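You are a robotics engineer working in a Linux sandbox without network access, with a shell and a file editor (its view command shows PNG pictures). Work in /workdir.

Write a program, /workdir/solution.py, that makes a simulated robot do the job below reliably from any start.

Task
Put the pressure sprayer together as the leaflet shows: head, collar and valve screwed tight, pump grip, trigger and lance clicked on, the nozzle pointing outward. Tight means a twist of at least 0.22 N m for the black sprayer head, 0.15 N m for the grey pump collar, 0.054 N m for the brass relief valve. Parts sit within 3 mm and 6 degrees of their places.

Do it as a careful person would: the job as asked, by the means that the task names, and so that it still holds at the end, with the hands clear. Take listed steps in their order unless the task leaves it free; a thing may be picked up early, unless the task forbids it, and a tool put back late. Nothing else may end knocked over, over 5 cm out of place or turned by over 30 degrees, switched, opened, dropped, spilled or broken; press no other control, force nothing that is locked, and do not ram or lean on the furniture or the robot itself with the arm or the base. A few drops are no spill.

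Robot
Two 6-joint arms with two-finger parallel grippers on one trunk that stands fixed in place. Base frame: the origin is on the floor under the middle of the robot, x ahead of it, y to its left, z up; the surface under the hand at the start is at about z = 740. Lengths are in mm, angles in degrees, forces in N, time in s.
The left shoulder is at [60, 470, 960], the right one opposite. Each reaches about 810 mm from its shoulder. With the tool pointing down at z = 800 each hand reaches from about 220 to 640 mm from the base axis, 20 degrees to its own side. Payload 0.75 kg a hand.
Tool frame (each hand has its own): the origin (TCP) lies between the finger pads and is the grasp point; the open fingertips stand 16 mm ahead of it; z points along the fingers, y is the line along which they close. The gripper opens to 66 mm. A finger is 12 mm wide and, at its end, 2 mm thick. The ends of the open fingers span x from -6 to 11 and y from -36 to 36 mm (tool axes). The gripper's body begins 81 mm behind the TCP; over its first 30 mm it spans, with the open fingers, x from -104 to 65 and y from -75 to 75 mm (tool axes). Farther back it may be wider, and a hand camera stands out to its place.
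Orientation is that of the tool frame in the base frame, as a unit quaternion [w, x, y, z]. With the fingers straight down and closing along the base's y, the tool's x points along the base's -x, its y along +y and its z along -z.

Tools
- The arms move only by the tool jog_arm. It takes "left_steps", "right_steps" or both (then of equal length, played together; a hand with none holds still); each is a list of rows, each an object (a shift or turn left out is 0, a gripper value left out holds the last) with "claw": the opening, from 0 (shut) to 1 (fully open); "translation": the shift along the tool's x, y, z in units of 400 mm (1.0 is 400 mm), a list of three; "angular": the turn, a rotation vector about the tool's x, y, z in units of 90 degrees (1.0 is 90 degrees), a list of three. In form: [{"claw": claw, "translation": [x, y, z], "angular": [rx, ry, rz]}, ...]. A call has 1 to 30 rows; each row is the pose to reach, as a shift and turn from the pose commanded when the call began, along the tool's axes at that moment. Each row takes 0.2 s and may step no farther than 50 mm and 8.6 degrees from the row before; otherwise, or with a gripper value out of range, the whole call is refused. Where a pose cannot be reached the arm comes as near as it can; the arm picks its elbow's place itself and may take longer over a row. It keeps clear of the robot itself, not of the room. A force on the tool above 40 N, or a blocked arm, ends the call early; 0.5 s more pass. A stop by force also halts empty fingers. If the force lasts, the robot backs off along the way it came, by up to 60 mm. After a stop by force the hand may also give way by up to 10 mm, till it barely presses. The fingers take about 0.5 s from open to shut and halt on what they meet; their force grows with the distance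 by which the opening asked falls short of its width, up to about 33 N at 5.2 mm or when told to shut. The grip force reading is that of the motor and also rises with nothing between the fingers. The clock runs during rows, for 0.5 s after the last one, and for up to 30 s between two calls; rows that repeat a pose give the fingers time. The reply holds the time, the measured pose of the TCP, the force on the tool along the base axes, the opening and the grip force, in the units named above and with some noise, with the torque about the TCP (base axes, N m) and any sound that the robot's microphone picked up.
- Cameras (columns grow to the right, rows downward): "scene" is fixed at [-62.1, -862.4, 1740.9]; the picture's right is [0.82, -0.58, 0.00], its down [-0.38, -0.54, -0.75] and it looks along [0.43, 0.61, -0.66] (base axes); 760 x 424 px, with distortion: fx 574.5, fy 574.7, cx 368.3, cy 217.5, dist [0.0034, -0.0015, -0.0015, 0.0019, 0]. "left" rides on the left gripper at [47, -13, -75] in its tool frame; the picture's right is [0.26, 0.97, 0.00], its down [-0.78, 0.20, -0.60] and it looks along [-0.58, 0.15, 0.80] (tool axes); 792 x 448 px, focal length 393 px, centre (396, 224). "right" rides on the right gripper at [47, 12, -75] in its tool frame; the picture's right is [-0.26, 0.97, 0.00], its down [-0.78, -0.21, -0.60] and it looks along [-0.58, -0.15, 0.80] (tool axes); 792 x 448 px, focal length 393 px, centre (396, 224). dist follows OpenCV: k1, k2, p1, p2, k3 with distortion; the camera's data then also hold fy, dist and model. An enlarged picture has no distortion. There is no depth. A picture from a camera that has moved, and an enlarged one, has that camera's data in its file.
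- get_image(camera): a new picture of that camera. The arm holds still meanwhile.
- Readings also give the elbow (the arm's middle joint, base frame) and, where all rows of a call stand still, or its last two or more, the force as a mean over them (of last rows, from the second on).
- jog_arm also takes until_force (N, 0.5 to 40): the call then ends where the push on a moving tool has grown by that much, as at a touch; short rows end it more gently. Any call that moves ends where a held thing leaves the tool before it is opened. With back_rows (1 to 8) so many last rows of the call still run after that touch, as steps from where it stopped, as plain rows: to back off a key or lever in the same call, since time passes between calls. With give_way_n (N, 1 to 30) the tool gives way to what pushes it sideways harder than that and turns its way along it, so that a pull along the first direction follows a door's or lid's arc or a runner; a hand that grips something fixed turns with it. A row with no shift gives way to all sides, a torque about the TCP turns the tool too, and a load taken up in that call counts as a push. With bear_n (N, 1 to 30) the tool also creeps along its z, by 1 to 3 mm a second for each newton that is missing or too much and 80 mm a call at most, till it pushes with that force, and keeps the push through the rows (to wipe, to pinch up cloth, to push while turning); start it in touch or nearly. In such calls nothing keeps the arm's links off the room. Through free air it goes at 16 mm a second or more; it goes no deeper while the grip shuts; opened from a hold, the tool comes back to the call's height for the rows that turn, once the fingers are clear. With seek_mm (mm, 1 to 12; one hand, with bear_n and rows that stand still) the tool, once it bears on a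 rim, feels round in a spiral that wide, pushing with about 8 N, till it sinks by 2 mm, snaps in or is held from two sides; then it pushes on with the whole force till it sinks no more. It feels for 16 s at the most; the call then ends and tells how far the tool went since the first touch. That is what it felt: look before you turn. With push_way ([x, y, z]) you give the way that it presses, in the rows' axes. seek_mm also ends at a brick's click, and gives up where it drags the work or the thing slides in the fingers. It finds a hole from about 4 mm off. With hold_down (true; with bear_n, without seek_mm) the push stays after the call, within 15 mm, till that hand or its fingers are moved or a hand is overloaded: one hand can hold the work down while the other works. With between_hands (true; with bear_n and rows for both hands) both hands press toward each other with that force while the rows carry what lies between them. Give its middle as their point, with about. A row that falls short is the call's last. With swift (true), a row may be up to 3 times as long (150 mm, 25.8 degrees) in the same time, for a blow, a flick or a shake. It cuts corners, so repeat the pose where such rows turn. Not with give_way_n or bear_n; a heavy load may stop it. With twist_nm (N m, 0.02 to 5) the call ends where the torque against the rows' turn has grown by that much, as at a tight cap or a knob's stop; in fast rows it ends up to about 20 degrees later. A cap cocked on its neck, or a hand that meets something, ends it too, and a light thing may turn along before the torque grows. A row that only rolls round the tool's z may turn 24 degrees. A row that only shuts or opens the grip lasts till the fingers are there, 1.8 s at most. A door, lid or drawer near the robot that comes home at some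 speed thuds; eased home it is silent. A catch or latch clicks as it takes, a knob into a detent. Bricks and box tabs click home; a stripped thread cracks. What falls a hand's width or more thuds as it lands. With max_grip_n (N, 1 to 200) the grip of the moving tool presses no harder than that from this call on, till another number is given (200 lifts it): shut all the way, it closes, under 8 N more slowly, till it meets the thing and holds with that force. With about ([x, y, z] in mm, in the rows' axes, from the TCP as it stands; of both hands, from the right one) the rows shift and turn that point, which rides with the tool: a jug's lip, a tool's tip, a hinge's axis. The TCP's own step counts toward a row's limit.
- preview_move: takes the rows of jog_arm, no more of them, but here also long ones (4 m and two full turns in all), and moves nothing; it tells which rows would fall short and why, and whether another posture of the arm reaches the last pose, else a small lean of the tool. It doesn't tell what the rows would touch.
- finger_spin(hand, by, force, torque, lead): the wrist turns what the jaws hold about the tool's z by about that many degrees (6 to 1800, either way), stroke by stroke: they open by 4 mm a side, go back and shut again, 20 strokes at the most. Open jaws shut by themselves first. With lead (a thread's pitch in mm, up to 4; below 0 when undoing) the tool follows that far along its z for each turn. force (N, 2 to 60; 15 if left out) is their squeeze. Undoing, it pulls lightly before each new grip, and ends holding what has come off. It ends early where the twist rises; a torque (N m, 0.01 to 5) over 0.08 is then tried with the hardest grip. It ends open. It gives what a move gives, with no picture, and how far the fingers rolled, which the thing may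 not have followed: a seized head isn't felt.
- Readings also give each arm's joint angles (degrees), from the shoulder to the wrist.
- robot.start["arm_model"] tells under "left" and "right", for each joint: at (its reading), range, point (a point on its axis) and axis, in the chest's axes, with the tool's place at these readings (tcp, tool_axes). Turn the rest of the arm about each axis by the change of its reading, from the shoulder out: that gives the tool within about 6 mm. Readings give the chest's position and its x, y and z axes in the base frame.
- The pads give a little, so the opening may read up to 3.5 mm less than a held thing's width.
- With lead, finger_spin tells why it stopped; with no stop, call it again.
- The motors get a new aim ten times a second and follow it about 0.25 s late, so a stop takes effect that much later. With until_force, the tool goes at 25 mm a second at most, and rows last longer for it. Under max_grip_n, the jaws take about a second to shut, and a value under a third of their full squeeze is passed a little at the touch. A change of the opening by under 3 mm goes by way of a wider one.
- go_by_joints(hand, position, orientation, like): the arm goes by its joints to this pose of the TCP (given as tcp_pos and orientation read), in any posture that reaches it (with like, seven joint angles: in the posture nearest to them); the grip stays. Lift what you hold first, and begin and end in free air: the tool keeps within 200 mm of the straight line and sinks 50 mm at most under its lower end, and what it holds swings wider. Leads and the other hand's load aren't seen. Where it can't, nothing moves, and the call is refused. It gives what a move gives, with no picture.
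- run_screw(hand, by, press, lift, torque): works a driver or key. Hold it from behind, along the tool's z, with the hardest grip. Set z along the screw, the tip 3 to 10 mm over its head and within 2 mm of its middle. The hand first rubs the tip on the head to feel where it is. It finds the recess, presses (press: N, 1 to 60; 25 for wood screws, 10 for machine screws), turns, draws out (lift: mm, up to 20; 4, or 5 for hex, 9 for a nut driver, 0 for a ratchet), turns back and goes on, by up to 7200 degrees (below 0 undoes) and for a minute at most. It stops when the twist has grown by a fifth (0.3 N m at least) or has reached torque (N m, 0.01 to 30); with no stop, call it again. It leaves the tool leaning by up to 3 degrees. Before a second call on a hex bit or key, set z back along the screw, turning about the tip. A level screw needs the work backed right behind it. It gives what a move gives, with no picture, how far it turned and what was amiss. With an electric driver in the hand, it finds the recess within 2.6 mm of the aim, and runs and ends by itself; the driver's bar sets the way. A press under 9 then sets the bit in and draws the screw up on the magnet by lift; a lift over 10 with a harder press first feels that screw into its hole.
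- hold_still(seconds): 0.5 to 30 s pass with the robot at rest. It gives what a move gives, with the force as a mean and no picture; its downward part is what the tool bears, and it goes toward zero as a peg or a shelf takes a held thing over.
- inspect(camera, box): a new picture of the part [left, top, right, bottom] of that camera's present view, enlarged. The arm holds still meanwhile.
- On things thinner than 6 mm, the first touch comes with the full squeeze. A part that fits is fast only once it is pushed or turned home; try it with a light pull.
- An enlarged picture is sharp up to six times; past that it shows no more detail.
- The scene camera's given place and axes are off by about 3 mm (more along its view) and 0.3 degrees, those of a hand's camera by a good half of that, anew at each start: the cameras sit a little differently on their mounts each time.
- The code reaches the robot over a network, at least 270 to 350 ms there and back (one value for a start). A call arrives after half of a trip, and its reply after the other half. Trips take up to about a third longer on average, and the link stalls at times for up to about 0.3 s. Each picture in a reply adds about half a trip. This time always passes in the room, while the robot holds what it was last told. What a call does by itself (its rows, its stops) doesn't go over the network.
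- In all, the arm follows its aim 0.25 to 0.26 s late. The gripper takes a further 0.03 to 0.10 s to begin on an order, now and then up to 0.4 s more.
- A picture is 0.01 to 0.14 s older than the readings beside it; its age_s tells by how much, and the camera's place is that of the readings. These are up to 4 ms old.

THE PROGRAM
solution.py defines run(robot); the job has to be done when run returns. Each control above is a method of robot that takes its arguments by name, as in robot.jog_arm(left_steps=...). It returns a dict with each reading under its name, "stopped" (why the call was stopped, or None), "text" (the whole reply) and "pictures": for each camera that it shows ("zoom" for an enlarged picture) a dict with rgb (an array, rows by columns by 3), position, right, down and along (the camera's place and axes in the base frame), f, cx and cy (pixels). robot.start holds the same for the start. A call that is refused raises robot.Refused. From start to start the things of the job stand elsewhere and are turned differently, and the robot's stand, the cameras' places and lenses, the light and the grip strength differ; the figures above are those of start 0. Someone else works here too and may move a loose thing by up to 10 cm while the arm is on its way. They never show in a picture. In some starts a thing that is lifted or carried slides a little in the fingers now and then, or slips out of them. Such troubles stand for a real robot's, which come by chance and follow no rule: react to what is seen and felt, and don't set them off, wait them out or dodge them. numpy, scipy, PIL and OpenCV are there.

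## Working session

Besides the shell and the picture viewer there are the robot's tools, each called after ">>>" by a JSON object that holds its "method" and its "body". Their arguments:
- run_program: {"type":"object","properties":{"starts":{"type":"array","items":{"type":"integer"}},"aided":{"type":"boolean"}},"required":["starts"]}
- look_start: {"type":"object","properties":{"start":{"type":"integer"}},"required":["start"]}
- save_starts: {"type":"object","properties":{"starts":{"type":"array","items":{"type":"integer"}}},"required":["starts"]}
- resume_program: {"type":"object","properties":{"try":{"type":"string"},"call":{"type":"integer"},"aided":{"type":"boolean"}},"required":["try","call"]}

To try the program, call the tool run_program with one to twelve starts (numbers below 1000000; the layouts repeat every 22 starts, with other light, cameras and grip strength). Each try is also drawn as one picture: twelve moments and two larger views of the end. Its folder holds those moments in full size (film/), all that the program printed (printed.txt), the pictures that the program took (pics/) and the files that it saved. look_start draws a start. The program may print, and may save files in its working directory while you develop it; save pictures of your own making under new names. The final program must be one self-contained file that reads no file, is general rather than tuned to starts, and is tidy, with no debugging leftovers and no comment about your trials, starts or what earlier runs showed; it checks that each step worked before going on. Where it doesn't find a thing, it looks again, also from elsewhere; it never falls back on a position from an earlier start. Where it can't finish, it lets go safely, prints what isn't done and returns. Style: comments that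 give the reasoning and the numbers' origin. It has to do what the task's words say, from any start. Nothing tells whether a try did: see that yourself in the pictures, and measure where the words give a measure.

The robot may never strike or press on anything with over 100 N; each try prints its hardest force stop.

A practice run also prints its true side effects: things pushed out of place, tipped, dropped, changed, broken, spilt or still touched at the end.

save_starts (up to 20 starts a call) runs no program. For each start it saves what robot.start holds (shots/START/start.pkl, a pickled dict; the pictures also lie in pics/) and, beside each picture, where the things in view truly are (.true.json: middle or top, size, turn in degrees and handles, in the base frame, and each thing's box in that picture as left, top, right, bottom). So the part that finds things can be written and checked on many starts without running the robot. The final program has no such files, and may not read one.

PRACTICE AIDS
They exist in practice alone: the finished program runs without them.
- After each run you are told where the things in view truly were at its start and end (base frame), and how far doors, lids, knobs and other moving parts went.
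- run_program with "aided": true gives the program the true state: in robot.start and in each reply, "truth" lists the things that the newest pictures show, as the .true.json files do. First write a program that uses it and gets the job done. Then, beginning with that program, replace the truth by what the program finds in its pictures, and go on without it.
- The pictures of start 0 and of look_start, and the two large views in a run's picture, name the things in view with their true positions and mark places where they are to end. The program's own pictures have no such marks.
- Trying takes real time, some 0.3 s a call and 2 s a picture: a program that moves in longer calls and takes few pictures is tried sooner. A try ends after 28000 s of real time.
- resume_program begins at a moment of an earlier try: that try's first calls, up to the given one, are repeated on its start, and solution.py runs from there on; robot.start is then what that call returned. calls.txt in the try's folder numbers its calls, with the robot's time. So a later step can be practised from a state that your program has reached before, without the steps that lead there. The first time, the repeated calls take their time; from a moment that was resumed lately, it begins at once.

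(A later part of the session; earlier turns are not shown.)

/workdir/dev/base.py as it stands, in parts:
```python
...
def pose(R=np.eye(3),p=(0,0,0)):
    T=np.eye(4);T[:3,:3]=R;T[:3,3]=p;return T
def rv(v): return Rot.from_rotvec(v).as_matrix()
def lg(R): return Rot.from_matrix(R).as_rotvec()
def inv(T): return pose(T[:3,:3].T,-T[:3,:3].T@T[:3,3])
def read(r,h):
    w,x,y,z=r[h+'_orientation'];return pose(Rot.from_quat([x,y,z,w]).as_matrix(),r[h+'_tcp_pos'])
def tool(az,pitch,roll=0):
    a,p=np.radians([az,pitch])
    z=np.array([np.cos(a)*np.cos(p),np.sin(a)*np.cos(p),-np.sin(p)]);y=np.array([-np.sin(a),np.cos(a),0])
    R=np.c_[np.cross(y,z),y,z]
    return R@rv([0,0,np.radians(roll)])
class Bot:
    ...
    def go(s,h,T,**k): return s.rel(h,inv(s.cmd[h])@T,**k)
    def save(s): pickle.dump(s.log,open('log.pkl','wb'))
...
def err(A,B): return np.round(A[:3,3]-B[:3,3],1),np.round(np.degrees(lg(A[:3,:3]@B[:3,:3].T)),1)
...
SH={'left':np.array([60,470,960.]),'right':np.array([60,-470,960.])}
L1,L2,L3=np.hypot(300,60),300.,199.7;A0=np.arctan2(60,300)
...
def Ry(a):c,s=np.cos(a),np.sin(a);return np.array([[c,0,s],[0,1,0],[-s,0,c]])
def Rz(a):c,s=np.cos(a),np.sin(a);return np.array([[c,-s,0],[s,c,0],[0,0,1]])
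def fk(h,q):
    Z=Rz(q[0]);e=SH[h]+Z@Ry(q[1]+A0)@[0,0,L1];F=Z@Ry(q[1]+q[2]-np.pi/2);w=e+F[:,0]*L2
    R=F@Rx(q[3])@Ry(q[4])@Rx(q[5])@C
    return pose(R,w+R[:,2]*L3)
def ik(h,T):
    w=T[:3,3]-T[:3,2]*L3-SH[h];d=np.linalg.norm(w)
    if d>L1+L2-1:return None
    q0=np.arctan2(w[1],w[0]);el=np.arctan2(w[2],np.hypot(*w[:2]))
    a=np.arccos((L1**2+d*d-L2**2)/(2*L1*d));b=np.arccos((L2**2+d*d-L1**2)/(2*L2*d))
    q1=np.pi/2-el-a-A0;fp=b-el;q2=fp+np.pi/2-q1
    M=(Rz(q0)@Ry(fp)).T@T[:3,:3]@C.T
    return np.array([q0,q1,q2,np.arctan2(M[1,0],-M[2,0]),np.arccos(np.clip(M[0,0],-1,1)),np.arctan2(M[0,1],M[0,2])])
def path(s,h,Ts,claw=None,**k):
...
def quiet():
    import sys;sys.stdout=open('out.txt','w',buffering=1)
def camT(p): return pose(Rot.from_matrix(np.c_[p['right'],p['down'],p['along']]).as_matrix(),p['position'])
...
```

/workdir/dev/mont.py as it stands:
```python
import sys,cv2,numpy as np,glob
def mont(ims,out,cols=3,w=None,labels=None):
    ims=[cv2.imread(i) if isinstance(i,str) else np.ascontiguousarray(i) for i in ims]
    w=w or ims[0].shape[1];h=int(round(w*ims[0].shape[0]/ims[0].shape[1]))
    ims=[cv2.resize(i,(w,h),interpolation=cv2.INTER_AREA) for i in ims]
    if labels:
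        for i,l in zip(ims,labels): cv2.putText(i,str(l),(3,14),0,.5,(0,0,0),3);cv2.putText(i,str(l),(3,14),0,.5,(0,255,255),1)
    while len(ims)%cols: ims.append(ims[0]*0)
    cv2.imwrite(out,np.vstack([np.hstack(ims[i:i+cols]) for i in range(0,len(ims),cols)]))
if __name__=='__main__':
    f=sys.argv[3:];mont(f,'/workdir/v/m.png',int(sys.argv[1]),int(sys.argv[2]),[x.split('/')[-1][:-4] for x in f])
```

View /workdir/v/m.png

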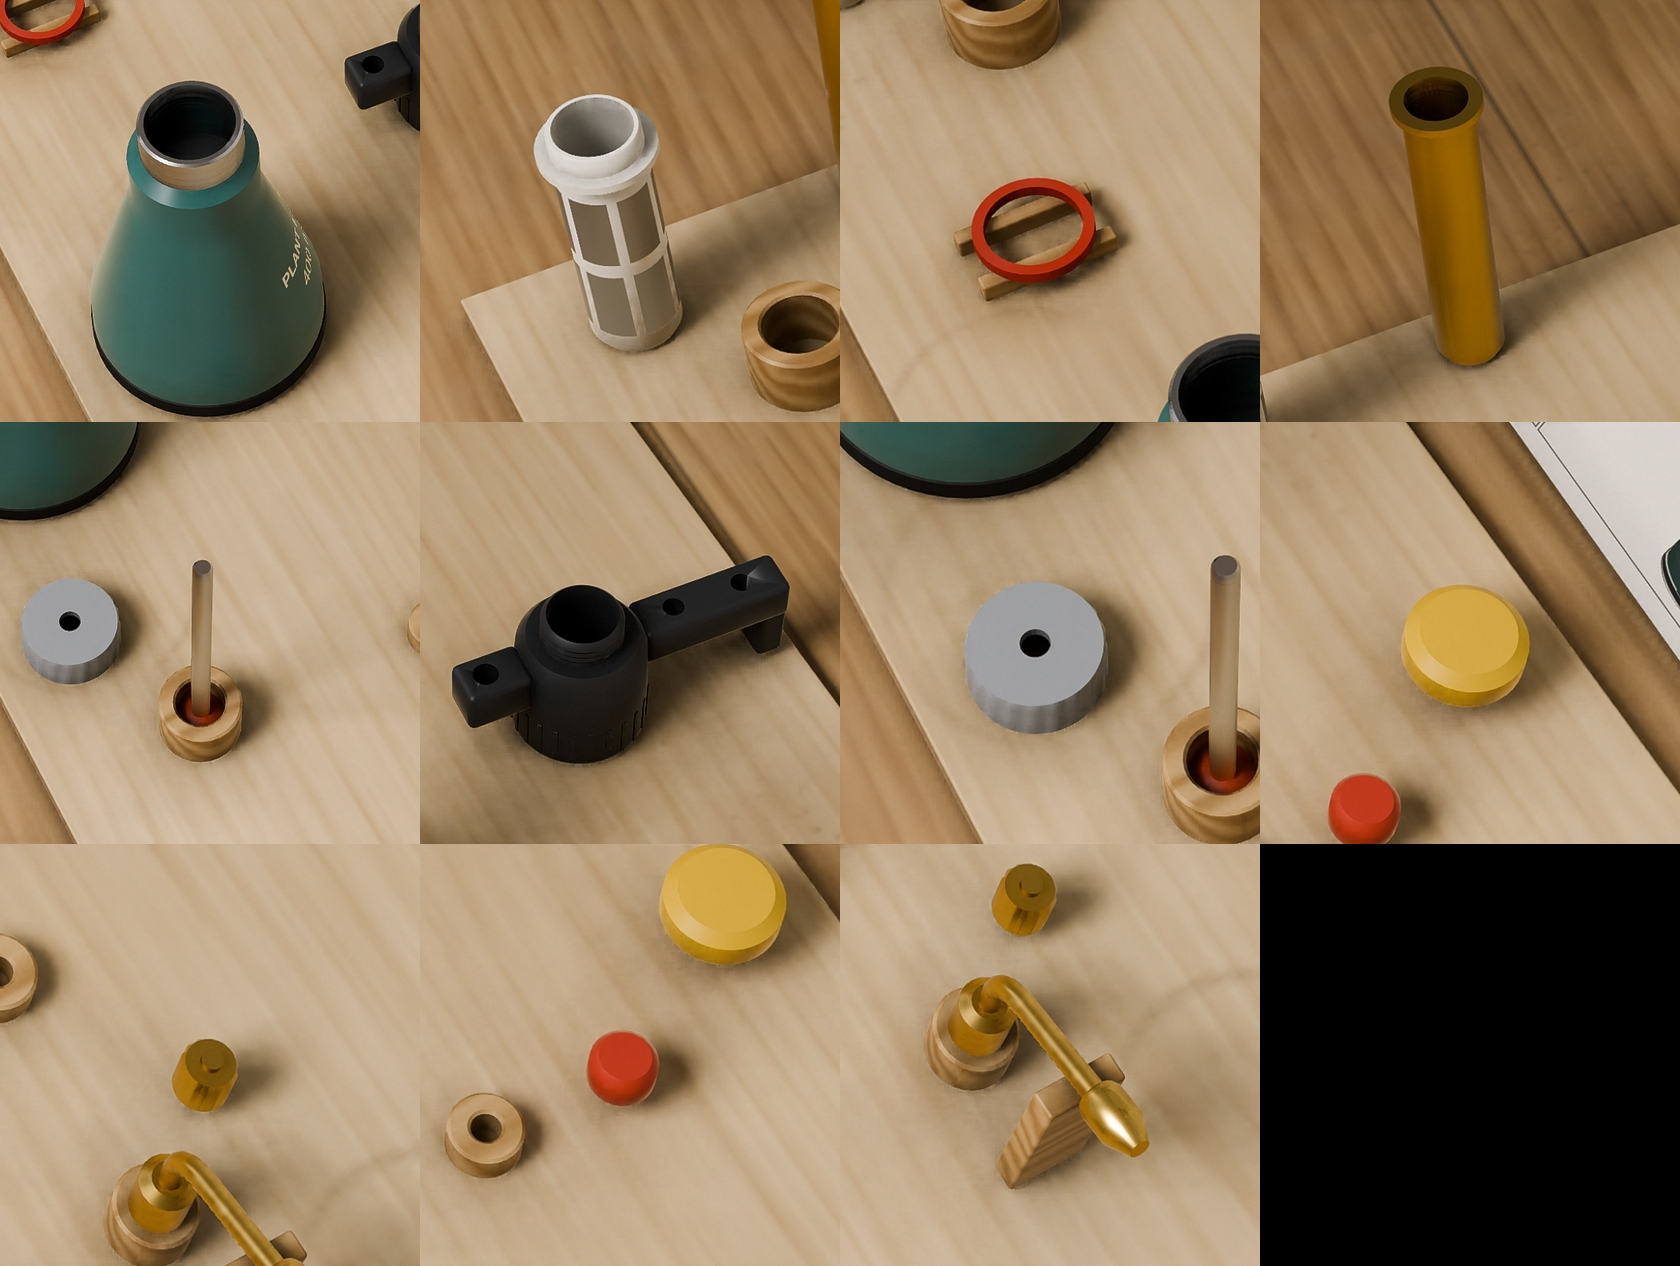

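View /workdir/v/m2.png

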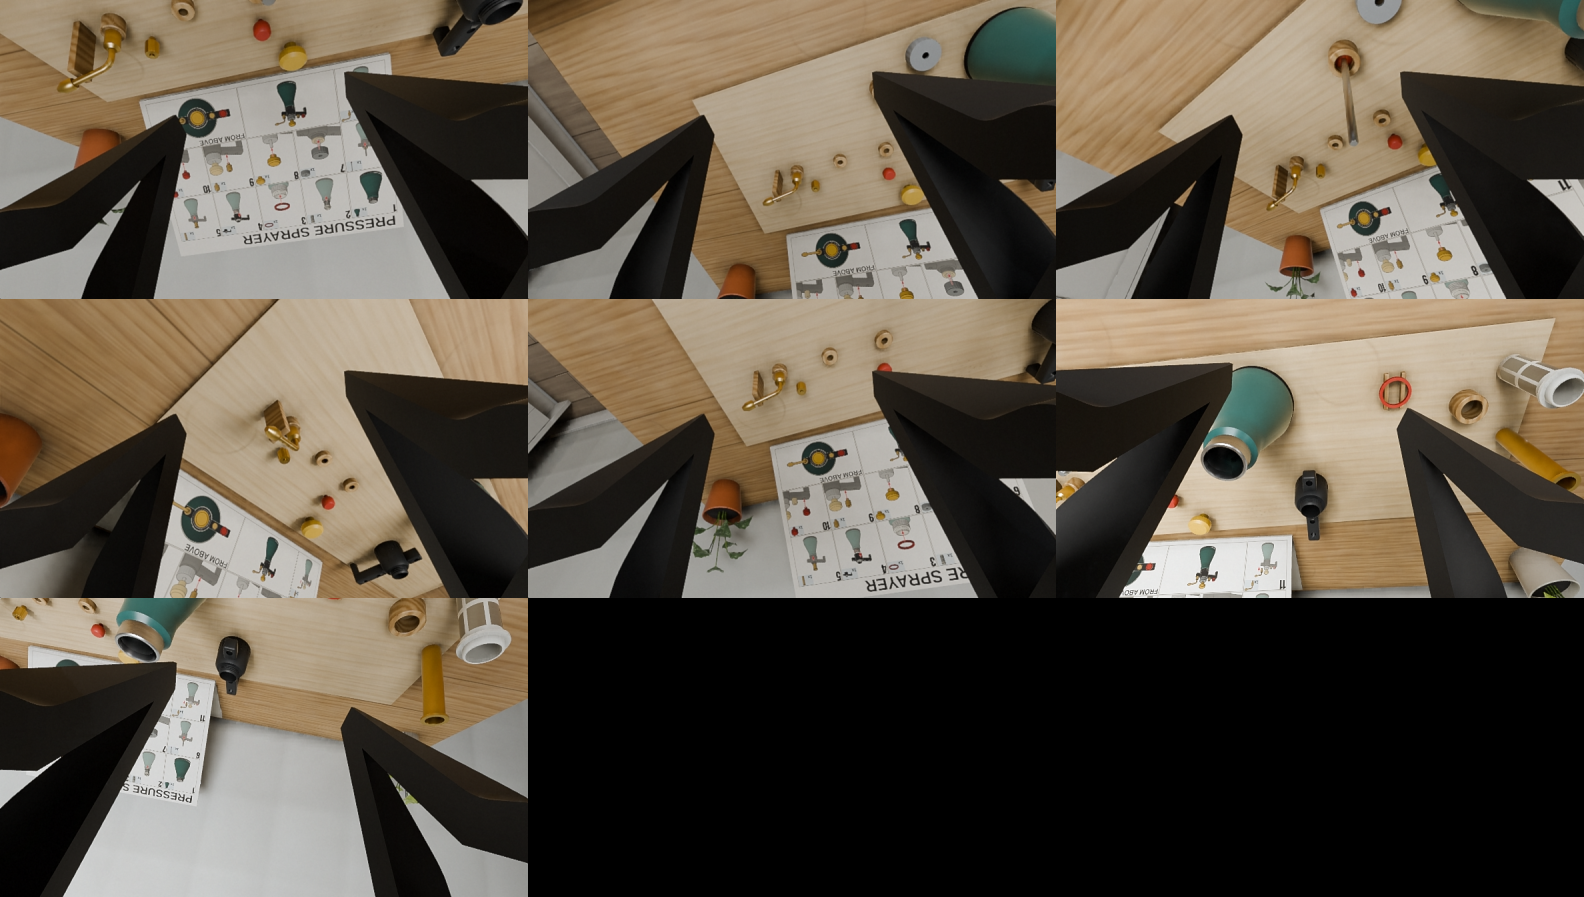

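```bash
cd /workdir; cat > dev/sfm.py <<'E'
from base import *
import cv2,sys
from scipy.optimize import least_squares
from scipy.sparse import lil_matrix
run=sys.argv[1]
L=pickle.load(open(run+'/log.pkl','rb'))
V=[];last=None
for n,k,r in L:
    if 'left_tcp_pos' in r:last=r
    if n=='get_image': V.append(dict(p=r['pictures'][k['camera']],cam=k['camera'],r=last))
    if n=='inspect' and k['box'][3]-k['box'][1]>150: V.append(dict(p=r['pictures']['zoom'],cam=k['camera'],r=last))
sift=cv2.SIFT_create(3000,contrastThreshold=0.01,edgeThreshold=20)
masks={}
for h in('left','right'):
    m=np.median([v['p']['rgb'].max(2) for v in V if v['cam']==h],0)>75
    masks[h]=cv2.erode(m.astype(np.uint8),np.ones((15,15)))
for v in V:
    p=v['p'];g=cv2.cvtColor(p['rgb'],cv2.COLOR_RGB2GRAY)
    if 'dist' in p:
        K=np.array([[p['f'],0,p['cx']],[0,p['fy'],p['cy']],[0,0,1]]);K2=K.copy();K2[1,1]=p['f'];g=cv2.undistort(g,K,p['dist'],None,K2)
    kp,d=sift.detectAndCompute(g,masks.get(v['cam']));v['u']=np.array([k.pt for k in kp]);v['d']=np.sqrt(d/d.sum(1,keepdims=True));v['T']=camT(p)
    v['x']=(v['u']+.25-[p['cx'],p['cy']])/p['f']
par={}
def find(a):
    while par.setdefault(a,a)!=a:a=par[a]
    return a
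for i in range(len(V)):
    for j in range(i):
        S=V[i]['d']@V[j]['d'].T;b=S.argmax(1);s=np.sqrt(np.maximum(0,2-2*np.partition(S,-2,1)[:,-2:]));a=np.where((s[:,1]<.78*s[:,0])&(S.argmax(0)[b]==np.arange(len(b))))[0];b=b[a]
        if len(a)<15 or V[i]['cam']=='scene':continue
        E,m=cv2.findEssentialMat(V[i]['x'][a],V[j]['x'][b],np.eye(3),cv2.USAC_MAGSAC,.999,1/400)
        if m is None or m.sum()<15:continue
        for x,y in zip(a[m[:,0]>0],b[m[:,0]>0]):par[find((i,x))]=find((j,y))
tk={}
for a in list(par):tk.setdefault(find(a),[]).append(a)
tk=[t for t in tk.values() if len(t)>=3 and len({a for a,_ in t})==len(t)]
X=[];ob=[]
for t in tk:
    A=np.zeros((3,3));B=np.zeros(3)
    for i,k in t:
        d=V[i]['T'][:3,:3]@np.r_[V[i]['x'][k],1];d/=np.linalg.norm(d);P=np.eye(3)-np.outer(d,d);A+=P;B+=P@V[i]['T'][:3,3]
    if np.linalg.eigvalsh(A)[0]<.03:continue
    x=np.linalg.solve(A,B)
    if not(150<x[0]<1100 and abs(x[1])<900 and 640<x[2]<1100):continue
    c=[(x-V[i]['T'][:3,3])@V[i]['T'][:3,:3] for i,k in t]
    if max(np.linalg.norm(cc[:2]/cc[2]-V[i]['x'][k]) for cc,(i,k) in zip(c,t))>.2:continue
    for i,k in t:ob.append((i,len(X),*V[i]['x'][k]))
    X.append(x)
X=np.array(X);ob=np.array(ob);ci=ob[:,0].astype(int);pi=ob[:,1].astype(int);print(len(X),np.bincount(ci))
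T=np.array([v['T'] for v in V]);T0=T.copy();n=len(V)
def skew(v):
    z=v[...,0]*0;return np.stack([np.stack([z,-v[...,2],v[...,1]],-1),np.stack([v[...,2],z,-v[...,0]],-1),np.stack([-v[...,1],v[...,0],z],-1)],-2)
for it in range(60):
    c=np.einsum('ni,nij->nj',X[pi]-T[ci,:3,3],T[ci,:3,:3]);e=(c[:,:2]/c[:,2:]-ob[:,2:])*400
    sc=max(.5,30*.8**it);w=1/(1+(e**2).sum(1)/sc**2)
    D=np.zeros((len(c),2,3));D[:,0,0]=D[:,1,1]=1/c[:,2];D[:,:,2]=-c[:,:2]/c[:,2:]**2;D*=400
    Jx=D@T[ci,:3,:3].transpose(0,2,1);Jc=np.concatenate([Jx@skew(X[pi]-T[ci,:3,3]),-Jx],2)
    U=np.zeros((n,6,6));np.add.at(U,ci,Jc.transpose(0,2,1)@Jc*w[:,None,None]);Vv=np.zeros((len(X),3,3))+1e-5*np.eye(3);np.add.at(Vv,pi,Jx.transpose(0,2,1)@Jx*w[:,None,None])
    W=np.zeros((n,len(X),6,3));W[ci,pi]=Jc.transpose(0,2,1)@Jx*w[:,None,None]
    gc=np.zeros((n,6));np.add.at(gc,ci,np.einsum('nki,nk->ni',Jc,e)*w[:,None]);gx=np.zeros((len(X),3));np.add.at(gx,pi,np.einsum('nki,nk->ni',Jx,e)*w[:,None])
    H=np.zeros((6*n,6*n))
    for i in range(n):
        s=np.r_[[.005]*3,[3]*3] if V[i]['cam']=='scene' else np.r_[[.3]*3,[40]*3]
        P=np.diag(.1/s**2);H[6*i:6*i+6,6*i:6*i+6]=U[i]+P;gc[i]+=P@np.r_[lg(T[i,:3,:3]@T0[i,:3,:3].T),T[i,:3,3]-T0[i,:3,3]]
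    Vi=np.linalg.inv(Vv);Y=(W@Vi[None]).transpose(0,2,1,3).reshape(6*n,-1);Wf=W.transpose(0,2,1,3).reshape(6*n,-1)
    dc=-np.linalg.solve(H-Y@Wf.T,gc.ravel()-Y@gx.ravel());X=X-np.einsum('nij,nj->ni',Vi,gx+(Wf.T@dc).reshape(-1,3));dc=dc.reshape(n,6)
    T[:,:3,:3]=rv(dc[:,:3])@T[:,:3,:3];T[:,:3,3]+=dc[:,3:]
print('med px',np.median(np.linalg.norm(e,axis=1)))
m=(X[:,0]>420)&(X[:,0]<690)&(abs(X[:,1])<350)&(abs(X[:,2]-749)<25);P=X[m];print('board plane',m.sum(),least_squares(lambda a:P[:,2]-a[0]-(P[:,0]-560)*a[1]/57.3-P[:,1]*a[2]/57.3,[749,0,0],loss='cauchy').x)
out=[]
for i,v in enumerate(V):
    h=v['cam']
    if h=='scene':print(h,*err(T[i],T0[i]));continue
    Tr=read(v['r'],h);Tt=T[i]@inv(T0[i])@Tr;q=ik(h,Tr);out.append((h,Tr,Tt,v['r']['cmd'][h],(w[ci==i]>.3).sum()))
    if len(sys.argv)>2:print(h,out[-1][-1],*err(Tt,Tr),np.degrees(q).round(),np.degrees(ik(h,Tt)-q).round(1))
pickle.dump(out,open(run+'/sfm.pkl','wb'))
E
./py dev/sfm.py runs/007_start7 v;./py dev/sfm.py runs/007_start3
```

```text
2378 [374 409 368 323 369 400 329 387 394 388 375 251 328 290 370 346 324 178 363 396 209 444 488 348 275 163  55 219 293  88 183 327  83 205 163 165 138 258 228 185 220 221
 325 161 297 192]
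med px 0.2831771270527377
board plane 268 [746.41  -0.7   -0.01]
scene [-0.7  0.1 -0.2] [ 0.1 -0.1 -0. ]
scene [1.3 0.8 0.5] [ 0.  0. -0.]
right 292 [  1.2 -15.3  -8.7] [-1.4  3.3 -2.8] [ 54.  21.  88. -37.  49.  67.] [-1.4  0.4 -0.2  3.1  2.8 -1.5]
right 265 [-6.7 -7.3 -2.5] [1.3 3.9 0.8] [ 24.  23.  61.   5.  81. -15.] [-1.7  0.4 -0.5  3.2  3.4 -1.9]
right 265 [ -3.8 -11.8  -3.1] [-2.   3.8 -0.1] [ 70.  24.  61. -11.  93.  76.] [-1.2 -0.3  0.8  2.8  2.6 -1.4]
right 311 [-7.7 -2.2 -0.7] [2.6 3.4 0.6] [  6. -15. 103.   5.  84. -32.] [-2.4  0.6 -0.4  3.2  3.3 -2.6]
right 269 [-5.9 -8.4 -2.4] [ 0.2  4.3 -0.2] [40. 29. 65. -5. 80. 40.] [-1.5  0.3 -0.3  3.   3.1 -1.7]
right 277 [-6.4 -8.4  1. ] [0.2 4.4 0.5] [43. 10. 77.  1. 95. 46.] [-1.7  0.1 -0.1  3.   3.2 -1.9]
right 315 [ -4.4 -10.9  -6.9] [-0.9  4.1 -1.1] [ 52.  21.  69. -22.  79.  65.] [-1.4  0.1  0.1  2.9  2.7 -1.4]
right 333 [ -2.  -11.4 -10. ] [-0.6  4.2 -1. ] [ 49.  36.  48. -27.  71.  50.] [-1.4  0.3 -0.1  3.1  2.7 -1.5]
right 303 [ -2.1 -10.3  -9.5] [-0.6  4.5 -0.6] [ 53.  45.  27. -35.  95.  66.] [-1.4  0.2 -0.1  3.1  2.7 -1.5]
right 169 [ -3.8 -13.5  -5. ] [-1.8  3.9 -1.8] [ 67.   1.  96. -30.  83.  90.] [-1.7 -0.2  0.3  3.   2.6 -1.7]
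right 244 [ -3.8 -11.   -3.1] [-1.2  4.2 -0.7] [ 58.  31.  63. -14.  84.  81.] [-1.4  0.1 -0.   3.   2.9 -1.6]
right 214 [-7.7 -3.6  0.3] [ 2.4  3.8 -0.1] [ 13.   9.  89.  -0.  86. -19.] [-1.8  0.6 -0.7  2.9  3.4 -2. ]
right 275 [-7.4 -7.1  1.4] [0.9 4.3 0.6] [34.  8. 77.  1. 98. 23.] [-1.8  0.2 -0.3  2.9  3.3 -2. ]
right 272 [-6.3 -7.7 -0.7] [0.8 4.3 0.5] [33. 28. 58. -2. 91. 30.] [-1.6  0.4 -0.7  3.1  3.4 -1.8]
right 264 [-5.1 -5.6 -5.7] [1.4 3.7 0.4] [ 20.  -2.  98.  10.  51. -17.] [-1.9  0.5 -0.2  3.8  3.2 -2.4]
right 134 [-7.7 -4.8 -0.3] [ 2.6  3.5 -0.1] [  7.  25.  74.   2.  81. -58.] [-1.7  0.6 -0.8  2.9  3.5 -1.8]
right 262 [ -4.4 -10.8   0.2] [-0.6  4.   1.6] [ 49.  43.  25.   2. 114.  71.] [-1.4 -0.   0.2  2.8  3.1 -1.8]
right 315 [ -2.3 -12.7  -9.4] [-0.8  3.9 -1.6] [ 49.   1.  95. -25.  54.  44.] [-1.7  0.   0.2  3.4  2.6 -1.9]
right 158 [-7.7 -3.2 -1. ] [ 2.1  3.8 -0.5] [ 13.   1. 107.   0.  70.   6.] [-1.9  0.6 -0.5  3.1  3.3 -2.2]
right 337 [-5.8 -9.2 -3.7] [-0.8  4.3 -0.3] [ 52.   7.  79. -13.  87.  62.] [-1.6  0.1 -0.   3.   3.  -1.7]
right 385 [-6.4 -7.8 -3.8] [ 0.3  4.3 -0.2] [38.  9. 80. -9. 80. 40.] [-1.7  0.3 -0.3  3.1  3.1 -1.8]
right 250 [-7.7 -4.7  0.8] [1.8 4.2 0.1] [22. -0. 96.  1. 88.  7.] [-2.   0.4 -0.4  3.   3.3 -2.2]
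left 217 [-4.9  1.6 -1.3] [-1.7  1.2  1.5] [-27.  -7. 104. -15.  52.  26.] [ 0.4 -0.9  1.4 -1.6 -0.4 -0.9]
left 116 [-6.5  1.8 -3.5] [-0.8  1.5  1.8] [-62.   1. 107.   5.  62. -26.] [-0.  -0.6  1.4 -1.5 -0.7 -1.5]
left 34 [-5.5  0.5 -2.9] [-1.4  0.5  1.7] [-10.  12.  92.  -2.  76.  69.] [ 0.7 -0.8  1.7 -1.5 -0.7 -0.6]
left 159 [-6.2  1.5 -3.1] [-1.   1.2  1.4] [-44.  17.  75.  -2.  92. -24.] [ 0.3 -1.   2.1 -1.6 -1.  -1. ]
left 205 [-5.6  1.4 -2.4] [-0.8  1.4  1.1] [-53.  24.  56.  -0. 100. -27.] [ 0.2 -1.1  2.2 -1.6 -0.9 -1.1]
left 71 [-4.   0.9 -2.2] [-1.8  0.4  1.8] [  0. -26. 134. -23.  47.  44.] [ 1.  -0.7  1.2 -1.8 -0.1 -0.2]
left 114 [-5.6  2.4 -4. ] [-1.3  0.6  1. ] [-24.  30.  43.  -1. 108.  16.] [ 0.6 -2.3  4.7 -1.5 -2.4 -0.7]
left 256 [-6.5  1.3 -2.7] [-0.9  1.5  1.5] [-57.   0.  90.   7.  78. -32.] [ 0.  -0.7  1.2 -1.5 -0.3 -1.5]
left 64 [-5.5  3.3 -3.8] [-1.1  1.6  1.9] [-61. -13. 119.  34.  54. -66.] [-0.  -0.5  0.7 -1.5  0.4 -1.6]
left 166 [-4.4  3.5 -4.3] [-1.1  1.6  1.6] [-63.  13.  83.  24.  63. -51.] [ 0.2 -0.7  1.5 -1.4 -0.5 -1.6]
left 121 [-4.1  1.2 -3.3] [-1.6  0.5  1.9] [ -5.  -2. 113. -14.  56.  44.] [ 0.9 -0.5  1.5 -1.8 -0.7 -0.2]
left 120 [-6.2  1.1 -3.5] [-1.   1.4  1.8] [-53.   6. 101.   0.  66.  -3.] [ 0.1 -0.6  1.5 -1.6 -0.9 -1.2]
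left 88 [-5.6  1.1 -3.8] [-1.4  0.7  1.7] [-19.  -4. 105.  -1.  82.  16.] [ 0.8 -0.8  1.7 -1.6 -0.7 -0.5]
left 219 [-3.1  3.4 -4.9] [-1.4  1.4  1.5] [-49.  43.  49.  24.  60. -44.] [ 0.3 -0.9  2.2 -1.2 -0.8 -1.8]
left 156 [-5.2  0.9 -3.4] [-1.3  1.1  1.7] [-34.  18.  82.  -3.  71.  17.] [ 0.3 -0.8  1.9 -1.6 -1.  -1. ]
left 117 [-5.7  1.  -3.5] [-1.3  0.9  1.3] [-34.  27.  59.  -3.  90.  28.] [ 0.3 -1.4  3.  -1.6 -1.6 -0.9]
left 173 [-4.5  2.9 -3.7] [-1.1  1.4  1.1] [-53.  35.  40.  13.  93. -47.] [ 0.4 -1.7  3.5 -1.7 -1.5 -1.4]
left 165 [-4.   2.9 -2.7] [-1.7  1.2  1.5] [-28.  -9. 106.  -2.  46.   2.] [ 0.6 -0.8  1.3 -1.6 -0.3 -0.8]
left 244 [-5.7  1.1 -2.7] [-0.9  1.3  1.2] [-49.  20.  60.   1.  96. -18.] [ 0.2 -1.1  2.1 -1.6 -0.9 -1.2]
left 120 [-5.1  1.3 -3.7] [-1.4  0.7  1.8] [-17.  -6. 115.  -3.  64.  19.] [ 0.8 -0.6  1.5 -1.6 -0.6 -0.4]
left 242 [-3.8  2.  -3. ] [-1.5  1.3  1.3] [-37.  21.  68.  -5.  62.   9.] [ 0.4 -1.   2.1 -1.6 -1.1 -0.9]
left 142 [-5.1  0.5 -2.8] [-1.4  1.2  1.9] [-34.   1. 109. -14.  52.  37.] [ 0.2 -0.7  1.6 -1.7 -1.  -0.9]
2033 [326 353 169 214 266 223 176 253 295 222 232 193 221 191 241 200 202  71 226 200 150 291 300 220 286 205 201 377 395 143 264 409 156 200 223 203 259 202 246 242 213 193
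 397 229 270 251]
med px 0.280142789526738
board plane 225 [749.92  -0.02   0.03]
scene [-0.7 -0.2 -0.1] [ 0.1 -0.  -0. ]
scene [0.9 0.5 0.5] [ 0.  0. -0.]
```

```bash
cd /workdir; cat > dev/a2.py <<'E'
from base import *
from scipy.optimize import least_squares
import sys
def P6(v):return pose(rv(np.radians(v[:3])),v[3:6])
def grav(h,q):
    # lever arms (100 mm) of forearm & hand about each joint
    def U(q):
        T=fk(h,q);w=T[:3,3]-T[:3,2]*L3;return np.array([L1*np.cos(q[1]+A0),w[2],(w+T[:3,2]*90)[2]])@[1.,.7,1.]
    return np.array([(U(q+d)-U(q-d))/2e-4 for d in np.eye(6)*1e-4])/100
for run in sys.argv[1:]:
  D=[d for d in pickle.load(open(run+'/sfm.pkl','rb')) if d[4]>60]
  Q=[ik(d[0],d[1]) for d in D];G=[grav(d[0],q) for d,q in zip(D,Q)];S=[np.tanh(np.degrees(ik(d[0],d[3])-q)*5) for d,q in zip(D,Q)]
  for use in ('o','oc','ocb','ocg','ocgb','ocgs','ocgl','ocgbsl'):
    def f(x,pr=True):
        r=[]
        for d,q,g,s in zip(D,Q,G,S):
            h=d[0];y=x[7:].reshape(2,6,6)[int(h=='left')]*np.array([c in use for c in 'ocgbsl'])[:,None]
            B=pose(p=SH[h]);T=B@P6(y[3])@inv(B)@fk(h,q+np.radians(y[0]-y[2]*g+y[4]*s+y[5]*q))@P6(y[1])
            O=pose(p=[450,0,900]);M=P6(x[:6])@inv(O)@d[2];M[:3,3]*=1+x[6]/100;M=O@M
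            r.append(np.r_[T[:3,3]-M[:3,3],np.degrees(lg(T[:3,:3]@M[:3,:3].T))*5])
        return np.r_[np.ravel(r),x*.05] if pr else np.array(r)
    x=least_squares(f,np.zeros(79),max_nfev=6).x;r=f(x,False)
    print(use,'rms',np.sqrt((r**2).mean(0))/[1,1,1,5,5,5],x[:7])
    if use in('ocg','ocgbsl'):
        for k,c in enumerate('ocgbsl'):
            if c in use:print('   ',c,*x[7:].reshape(2,6,6)[:,k])
E
./py dev/a2.py runs/007_start7 runs/007_start3
```

```text
o rms [0.58 0.74 0.56 0.08 0.1  0.06] [ 0.08 -0.19 -0.5   0.95 -2.17  5.08 -0.8 ]
oc rms [0.48 0.5  0.4  0.05 0.06 0.05] [ 0.06 -0.32 -0.67  1.16 -3.18  5.33 -0.72]
ocb rms [0.25 0.41 0.33 0.04 0.04 0.04] [ 0.11  0.31 -0.61 -0.04 -1.37  0.14 -0.45]
ocg rms [0.49 0.46 0.37 0.05 0.07 0.05] [ 0.08 -0.3  -0.64  1.06 -2.94  5.37 -0.7 ]
    o [-1.65 -0.07 -0.23  2.83  3.41 -0.6 ] [-0.01 -0.35  0.31 -1.49  0.28 -0.39]
    c [-0.17 -0.17 -0.61  1.13  0.46 -1.27] [-0.14 -0.02 -0.39 -0.6   1.5   1.23]
    g [ 0.   -0.01  0.01  0.17 -0.21 -0.  ] [-0.    0.01 -0.07 -0.12  0.17  0.  ]
ocgb rms [0.24 0.37 0.32 0.05 0.04 0.04] [ 0.12  0.31 -0.6   0.03 -1.35  0.12 -0.43]
ocgs rms [0.49 0.42 0.35 0.05 0.07 0.05] [ 0.08 -0.31 -0.63  1.2  -2.82  5.33 -0.71]
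ocgl rms [0.33 0.4  0.37 0.05 0.07 0.05] [ 0.09 -0.32 -0.64  0.23 -2.59  7.14 -1.01]
ocgbsl rms [0.24 0.36 0.28 0.05 0.04 0.04] [ 0.11  0.37 -0.6   0.05 -1.6   0.16 -0.41]
    o [-0.72  0.48 -0.82  2.86  3.4  -0.51] [-0.07 -0.36 -0.26 -1.51  0.23 -0.43]
    c [-0.02  0.04 -0.5   1.32  2.12 -0.05] [-0.24 -0.   -0.43 -0.95 -0.02  1.1 ]
    g [ 0.   -0.    0.11 -0.17 -0.3  -0.  ] [ 0.    0.05 -0.05 -0.14  0.1  -0.  ]
    b [ 0.4   0.15 -0.72  0.73 -2.73 -0.15] [-0.05  0.67 -0.06 -0.78  4.34 -0.01]
    s [0.   0.01 0.03 0.03 0.   0.02] [ 0.01 -0.01 -0.03  0.03 -0.01  0.01]
    l [ 0.04  0.04 -0.03 -0.39 -0.04 -0.04] [-0.1  -0.27  0.12 -0.07  0.05 -0.08]
o rms [0.56 0.94 0.63 0.08 0.12 0.09] [ 0.16  0.13 -0.66  1.16 -6.04  1.71  0.15]
oc rms [0.42 0.4  0.54 0.04 0.06 0.08] [ 0.18  0.05 -0.43  2.58 -4.9  -0.01  0.18]
ocb rms [0.39 0.35 0.49 0.04 0.06 0.08] [-0.03  0.09 -0.31  1.68 -3.01 -0.16  0.12]
ocg rms [0.41 0.4  0.48 0.05 0.06 0.07] [ 0.17  0.04 -0.46  2.13 -5.22  0.13  0.21]
    o [ 0.88 -0.    1.41 -4.74  0.72 -1.14] [ 0.26  0.21  0.18 -2.9  -1.23  0.38]
    c [ 0.13 -0.25 -1.14 -2.2  -1.48  1.9 ] [ 0.1  -0.03  0.38  1.09 -0.85  0.02]
    g [-0.    0.01 -0.24  0.07  0.39 -0.  ] [-0.   -0.   -0.13 -0.14  0.05  0.  ]
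ocgb rms [0.38 0.36 0.43 0.04 0.06 0.07] [-0.05  0.1  -0.35  1.36 -3.25 -0.14  0.14]
ocgs rms [0.41 0.4  0.43 0.04 0.06 0.07] [ 0.17  0.05 -0.45  2.12 -5.11  0.14  0.21]
ocgl rms [0.37 0.36 0.43 0.05 0.05 0.07] [ 0.19  0.07 -0.43  2.65 -5.03 -0.88  0.3 ]
ocgbsl rms [0.36 0.33 0.36 0.05 0.05 0.06] [-0.06 -0.01 -0.34  1.74 -3.25 -0.3   0.31]
    o [ 0.47  0.39  0.27 -4.68  0.01 -1.18] [ 0.21  0.77 -0.63 -2.88 -1.74  0.38]
    c [ 0.09 -0.18 -1.17 -2.18 -1.87  1.15] [ 0.1  -0.12  0.38  0.96 -0.52  1.89]
    g [-0.   -0.06 -0.11 -0.28  0.81 -0.  ] [-0.   -0.07 -0.02  0.24  0.46  0.  ]
    b [-0.36 -0.06  0.48  0.44  1.51 -0.11] [-0.26 -0.05  0.21 -2.18  1.73  0.42]
    s [-0.   -0.02  0.03 -0.02  0.03  0.03] [0.   0.   0.01 0.02 0.01 0.02]
    l [-0.03  0.66  0.22 -0.14  0.53 -0.01] [0.06 0.65 0.2  0.13 0.28 0.03]
```

```bash
cd /workdir
cat > dev/a1.py <<'E'
from base import *
import base,glob
from scipy.optimize import least_squares
for run in ['runs/007_start7','runs/007_start3']:
  L=pickle.load(open(run+'/log.pkl','rb'))
  for h in('left','right'):
    R=[r for n,k,r in L if h+'_steps' in k]
    sg=np.array([-1,1,1,-1,1,-1]) if h=='left' else 1
    def f(x):
        base.L1,base.L2,base.L3=x[6:9];o=[]
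        for r in R:
            q=np.radians(np.array(r[h+'_joint angles'])[[0,1,3,4,5,6]]*sg+x[:6]);T=fk(h,q);M=read(r,h)
            o.append(np.r_[T[:3,3]-M[:3,3],np.degrees(lg(T[:3,:3]@M[:3,:3].T))*5,SH[h]+Rz(q[0])@Ry(q[1]+A0)@[0,0,x[6]]-r[h+'_elbow']])
        return np.ravel(o)
    s=least_squares(f,np.r_[np.zeros(6),306,300,200]);print(s.x,np.sqrt((s.fun.reshape(-1,9)**2).mean(0)))
    last=None;M=[]
    for n,k,r in L:
        if 'left_tcp_pos' in r:last=r
        if n=='get_image' and k['camera']==h:A=inv(read(last,h))@camT(r['pictures'][h]);M.append(np.r_[A[:3,3],np.degrees(lg(A[:3,:3]))])
    print('  mount',np.mean(M,0),np.std(M,0))
for s in range(0,22,5):
    d=pickle.load(open(f'shots/{s}/start.pkl','rb'))
    for h in('left','right'):
        m=d['arm_model'][h];A=inv(pose(np.array(m['tool_axes']).T,np.array(m['tcp'])+[0,0,960]))@camT(d['pictures'][h]);print(A[:3,3],np.degrees(lg(A[:3,:3])),[k for k in d['pictures'][h] if k=='dist'],d['pictures'][h]['cx'],end=' ')
    print(d['pictures']['scene'].get('dist')*100 if 'dist' in d['pictures']['scene'] else None)
E
./py dev/a1.py
cat > solution.py <<'E'
import sys; sys.path.insert(0,'/workdir/dev')
from base import *
def run(robot):
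    quiet();b=Bot(robot);rng=np.random.default_rng(0)
    mid=np.radians([0,-.45,0,0,-.2,0]);amp=np.radians([1,2,2,2,1.4,1.6])
    b.go('left',pose(tool(0,90),[330,480,1060]))
    for h,P,R in (('right',[330,-80,1000],tool(40,90)),('left',[440,140,1020],tool(-44,50))):
        T=pose(R,P);b.go(h,T);q0=ik(h,T)
        for i in range(200):
            q=ik(h,b.T(h));e=rng.uniform(0.2,1,6)*amp*np.where(rng.uniform(-1,1,6)<np.degrees(q0-q)/2,1,-1)
            n=[1,2,4][i%3]
            r=b.path(h,[fk(h,q+mid+e)]*n+[fk(h,q+mid+np.sign(e)*np.maximum(0,abs(e)-amp*.5)*.7)]);r['ex']=(h,n,q+mid+e)
    b.save()
E
```

```text
[  0.    -0.08   0.03  -0.    -0.    -0.06 305.87 299.83 199.97] [0.23 0.2  0.32 0.35 0.37 0.29 0.3  0.25 0.28]
  mount [ 46.17 -12.8  -76.07 -31.26 -23.98  72.45] [0.33 0.28 0.31 0.06 0.07 0.06]
[  0.01  -0.1    0.13  -0.03  -0.06   0.06 305.87 300.02 199.66] [0.23 0.23 0.35 0.28 0.25 0.27 0.38 0.31 0.29]
  mount [ 46.57  12.13 -75.47 -25.79 -33.4  100.79] [0.25 0.39 0.37 0.1  0.08 0.07]
[  0.01  -0.08   0.03  -0.01   0.01  -0.03 305.83 299.85 200.  ] [0.25 0.22 0.26 0.25 0.33 0.29 0.33 0.29 0.33]
  mount [ 46.71 -11.97 -76.21 -31.17 -23.97  72.4 ] [0.31 0.16 0.21 0.07 0.04 0.06]
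[  0.    -0.1    0.06  -0.01  -0.     0.04 305.81 299.97 199.92] [0.2  0.28 0.29 0.29 0.29 0.23 0.3  0.26 0.32]
  mount [ 46.79  13.09 -75.53 -25.64 -33.35 100.79] [0.31 0.27 0.48 0.07 0.1  0.06]
[ 47.61 -12.19 -76.18] [-31.2  -23.97  72.42] [] 396.0 [ 47.73  12.34 -75.54] [-25.72 -33.34 100.79] [] 396.0 [ 0.34 -0.15 -0.15  0.19  0.  ]
[ 47.35 -13.06 -76.15] [-31.17 -23.9   72.46] [] 396.0 [ 46.7   11.96 -75.77] [-25.67 -33.27 100.8 ] [] 396.0 [ 0.34 -0.15 -0.15  0.19  0.  ]
[ 46.99 -13.01 -76.27] [-31.2  -24.03  72.39] [] 396.0 [ 46.54  12.06 -75.52] [-25.76 -33.4  100.75] [] 396.0 [ 0.34 -0.15 -0.15  0.19  0.  ]
[ 46.5  -12.81 -76.34] [-31.13 -24.07  72.41] [] 396.0 [ 46.19  12.49 -75.38] [-25.66 -33.48 100.78] [] 396.0 [ 0.34 -0.15 -0.15  0.19  0.  ]
[ 46.95 -12.02 -76.1 ] [-31.19 -23.89  72.52] [] 396.0 [ 47.47  13.23 -75.53] [-25.69 -33.27 100.88] [] 396.0 [ 0.34 -0.15 -0.15  0.19  0.  ]
```

>>> {"method": "run_program", "body": {"starts": [7,3], "aided": true}}

```text
start 7: the program ran to its end; ended at 595 s after 403 calls; force stops 0; side effects: none; picture: runs/008_start7/film.png
truly, at the start (base frame, mm): teal sprayer flask middle [456.0, 69.0, 824.0], turned 70.0 degrees; white strainer tube middle [431.0, 409.0, 797.0], turned 111.0 degrees; red neck seal middle [452.0, 260.0, 759.0], turned -88.0 degrees; brass pump barrel middle [534.0, 430.0, 808.0], turned 94.0 degrees; piston rod middle [462.0, -100.0, 820.0], turned -88.0 degrees; black sprayer head middle [628.0, 132.0, 780.0], turned 178.0 degrees; grey pump collar middle [429.0, -40.0, 758.0], turned -92.0 degrees; yellow pump grip middle [672.0, -76.0, 764.0], turned -59.0 degrees; brass relief valve middle [609.0, -241.0, 761.0], turned 179.0 degrees; red thumb trigger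 middle [617.0, -110.0, 760.0], turned -43.0 degrees; brass spray lance middle [577.0, -292.0, 789.0], turned -88.0 degrees; sprayer kit board middle [548.0, 32.0, 776.0], turned -88.0 degrees
truly, at the end (base frame, mm): teal sprayer flask middle [456.0, 69.0, 824.0], turned 70.0 degrees; white strainer tube middle [431.0, 409.0, 797.0], turned 111.0 degrees; red neck seal middle [452.0, 260.0, 759.0], turned -88.0 degrees; brass pump barrel middle [534.0, 430.0, 808.0], turned 94.0 degrees; piston rod middle [462.0, -100.0, 820.0], turned -88.0 degrees; black sprayer head middle [628.0, 132.0, 780.0], turned 178.0 degrees; grey pump collar middle [429.0, -40.0, 758.0], turned -92.0 degrees; yellow pump grip middle [672.0, -76.0, 764.0], turned -59.0 degrees; brass relief valve middle [609.0, -241.0, 761.0], turned 179.0 degrees; red thumb trigger middle [617.0, -110.0, 760.0], turned -43.0 degrees; brass spray lance middle [577.0, -292.0, 789.0], turned -88.0 degrees; sprayer kit board middle [548.0, 32.0, 776.0], turned -88.0 degrees

start 3: the program ran to its end; ended at 598 s after 403 calls; force stops 0; side effects: none; picture: runs/008_start3/film.png
truly, at the start (base frame, mm): teal sprayer flask middle [575.0, -30.0, 824.0], turned -136.0 degrees; white strainer tube middle [679.0, 234.0, 797.0], turned 151.0 degrees; red neck seal middle [470.0, 170.0, 759.0], turned -90.0 degrees; brass pump barrel middle [539.0, 304.0, 808.0], turned 132.0 degrees; piston rod middle [470.0, -190.0, 820.0], turned -90.0 degrees; black sprayer head middle [575.0, 126.0, 780.0], turned -4.0 degrees; grey pump collar middle [417.0, -103.0, 758.0], turned 29.0 degrees; yellow pump grip middle [492.0, -332.0, 764.0], turned -9.0 degrees; brass relief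 valve middle [667.0, -135.0, 761.0], turned -141.0 degrees; red thumb trigger middle [574.0, -463.0, 760.0], turned -177.0 degrees; brass spray lance middle [580.0, -385.0, 789.0], turned -90.0 degrees; sprayer kit board middle [560.0, -60.0, 776.0], turned -90.0 degrees
truly, at the end (base frame, mm): teal sprayer flask middle [575.0, -30.0, 824.0], turned -136.0 degrees; white strainer tube middle [679.0, 234.0, 797.0], turned 151.0 degrees; red neck seal middle [470.0, 170.0, 759.0], turned -90.0 degrees; brass pump barrel middle [539.0, 304.0, 808.0], turned 132.0 degrees; piston rod middle [470.0, -190.0, 820.0], turned -90.0 degrees; black sprayer head middle [575.0, 126.0, 780.0], turned -4.0 degrees; grey pump collar middle [417.0, -103.0, 758.0], turned 29.0 degrees; yellow pump grip middle [492.0, -332.0, 764.0], turned -9.0 degrees; brass relief valve middle [667.0, -135.0, 761.0], turned -141.0 degrees; red thumb trigger middle [574.0, -463.0, 760.0], turned -177.0 degrees; brass spray lance middle [580.0, -385.0, 789.0], turned -90.0 degrees; sprayer kit board middle [560.0, -60.0, 776.0], turned -90.0 degrees
```

```bash
cd /workdir; cat >> dev/mont.py <<'E'
def plot(series,xr,yr,title='',w=400,h=260,gx=.5,gy=.5):
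    im=np.full((h,w,3),255,np.uint8);P=lambda x,y:(int((x-xr[0])/(xr[1]-xr[0])*w),int(h-(y-yr[0])/(yr[1]-yr[0])*h))
    for x in np.arange(np.ceil(xr[0]/gx)*gx,xr[1],gx):cv2.line(im,P(x,yr[0]),P(x,yr[1]),(120,)*3 if abs(x)<1e-6 else (220,)*3)
    for y in np.arange(np.ceil(yr[0]/gy)*gy,yr[1],gy):cv2.line(im,P(xr[0],y),P(xr[1],y),(120,)*3 if abs(y)<1e-6 else (220,)*3)
    for (x,y),c in zip(series,[(255,0,0),(0,160,0),(0,0,255),(0,0,0),(200,0,200),(0,160,200)]):
        for a,b in zip(x,y):cv2.circle(im,P(a,b),2,c,-1)
    cv2.putText(im,title,(4,14),0,.5,(0,0,0));cv2.rectangle(im,(0,0),(w-1,h-1),(0,0,0));return im
E
cat > dev/a3.py <<'E'
from base import *
from mont import *
ims=[]
for run in ['runs/008_start7','runs/008_start3']:
  L=pickle.load(open(run+'/log.pkl','rb'))
  for h in('right','left'):
    D=[]
    for (_,_,r0),(n,k,r) in zip(L,L[1:]):
        if 'ex' in r and r['ex'][0]==h:
            q0=ik(h,read(r0,h));q=ik(h,read(r,h));D.append(np.r_[r['ex'][1],np.degrees(r['ex'][2]-q0),np.degrees(q-q0)])
    D=np.array(D)
    for j in range(6):ims.append(plot([(D[D[:,0]==n,1+j],D[D[:,0]==n,7+j]) for n in(1,2,4)],(-2.5,2.2),(-1.6,1.6),f'{run[-6:]} {h} j{j}',280,240))
mont(ims,'v/m.png',6)
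E
./py dev/a3.py
```

```text
(no output)
```

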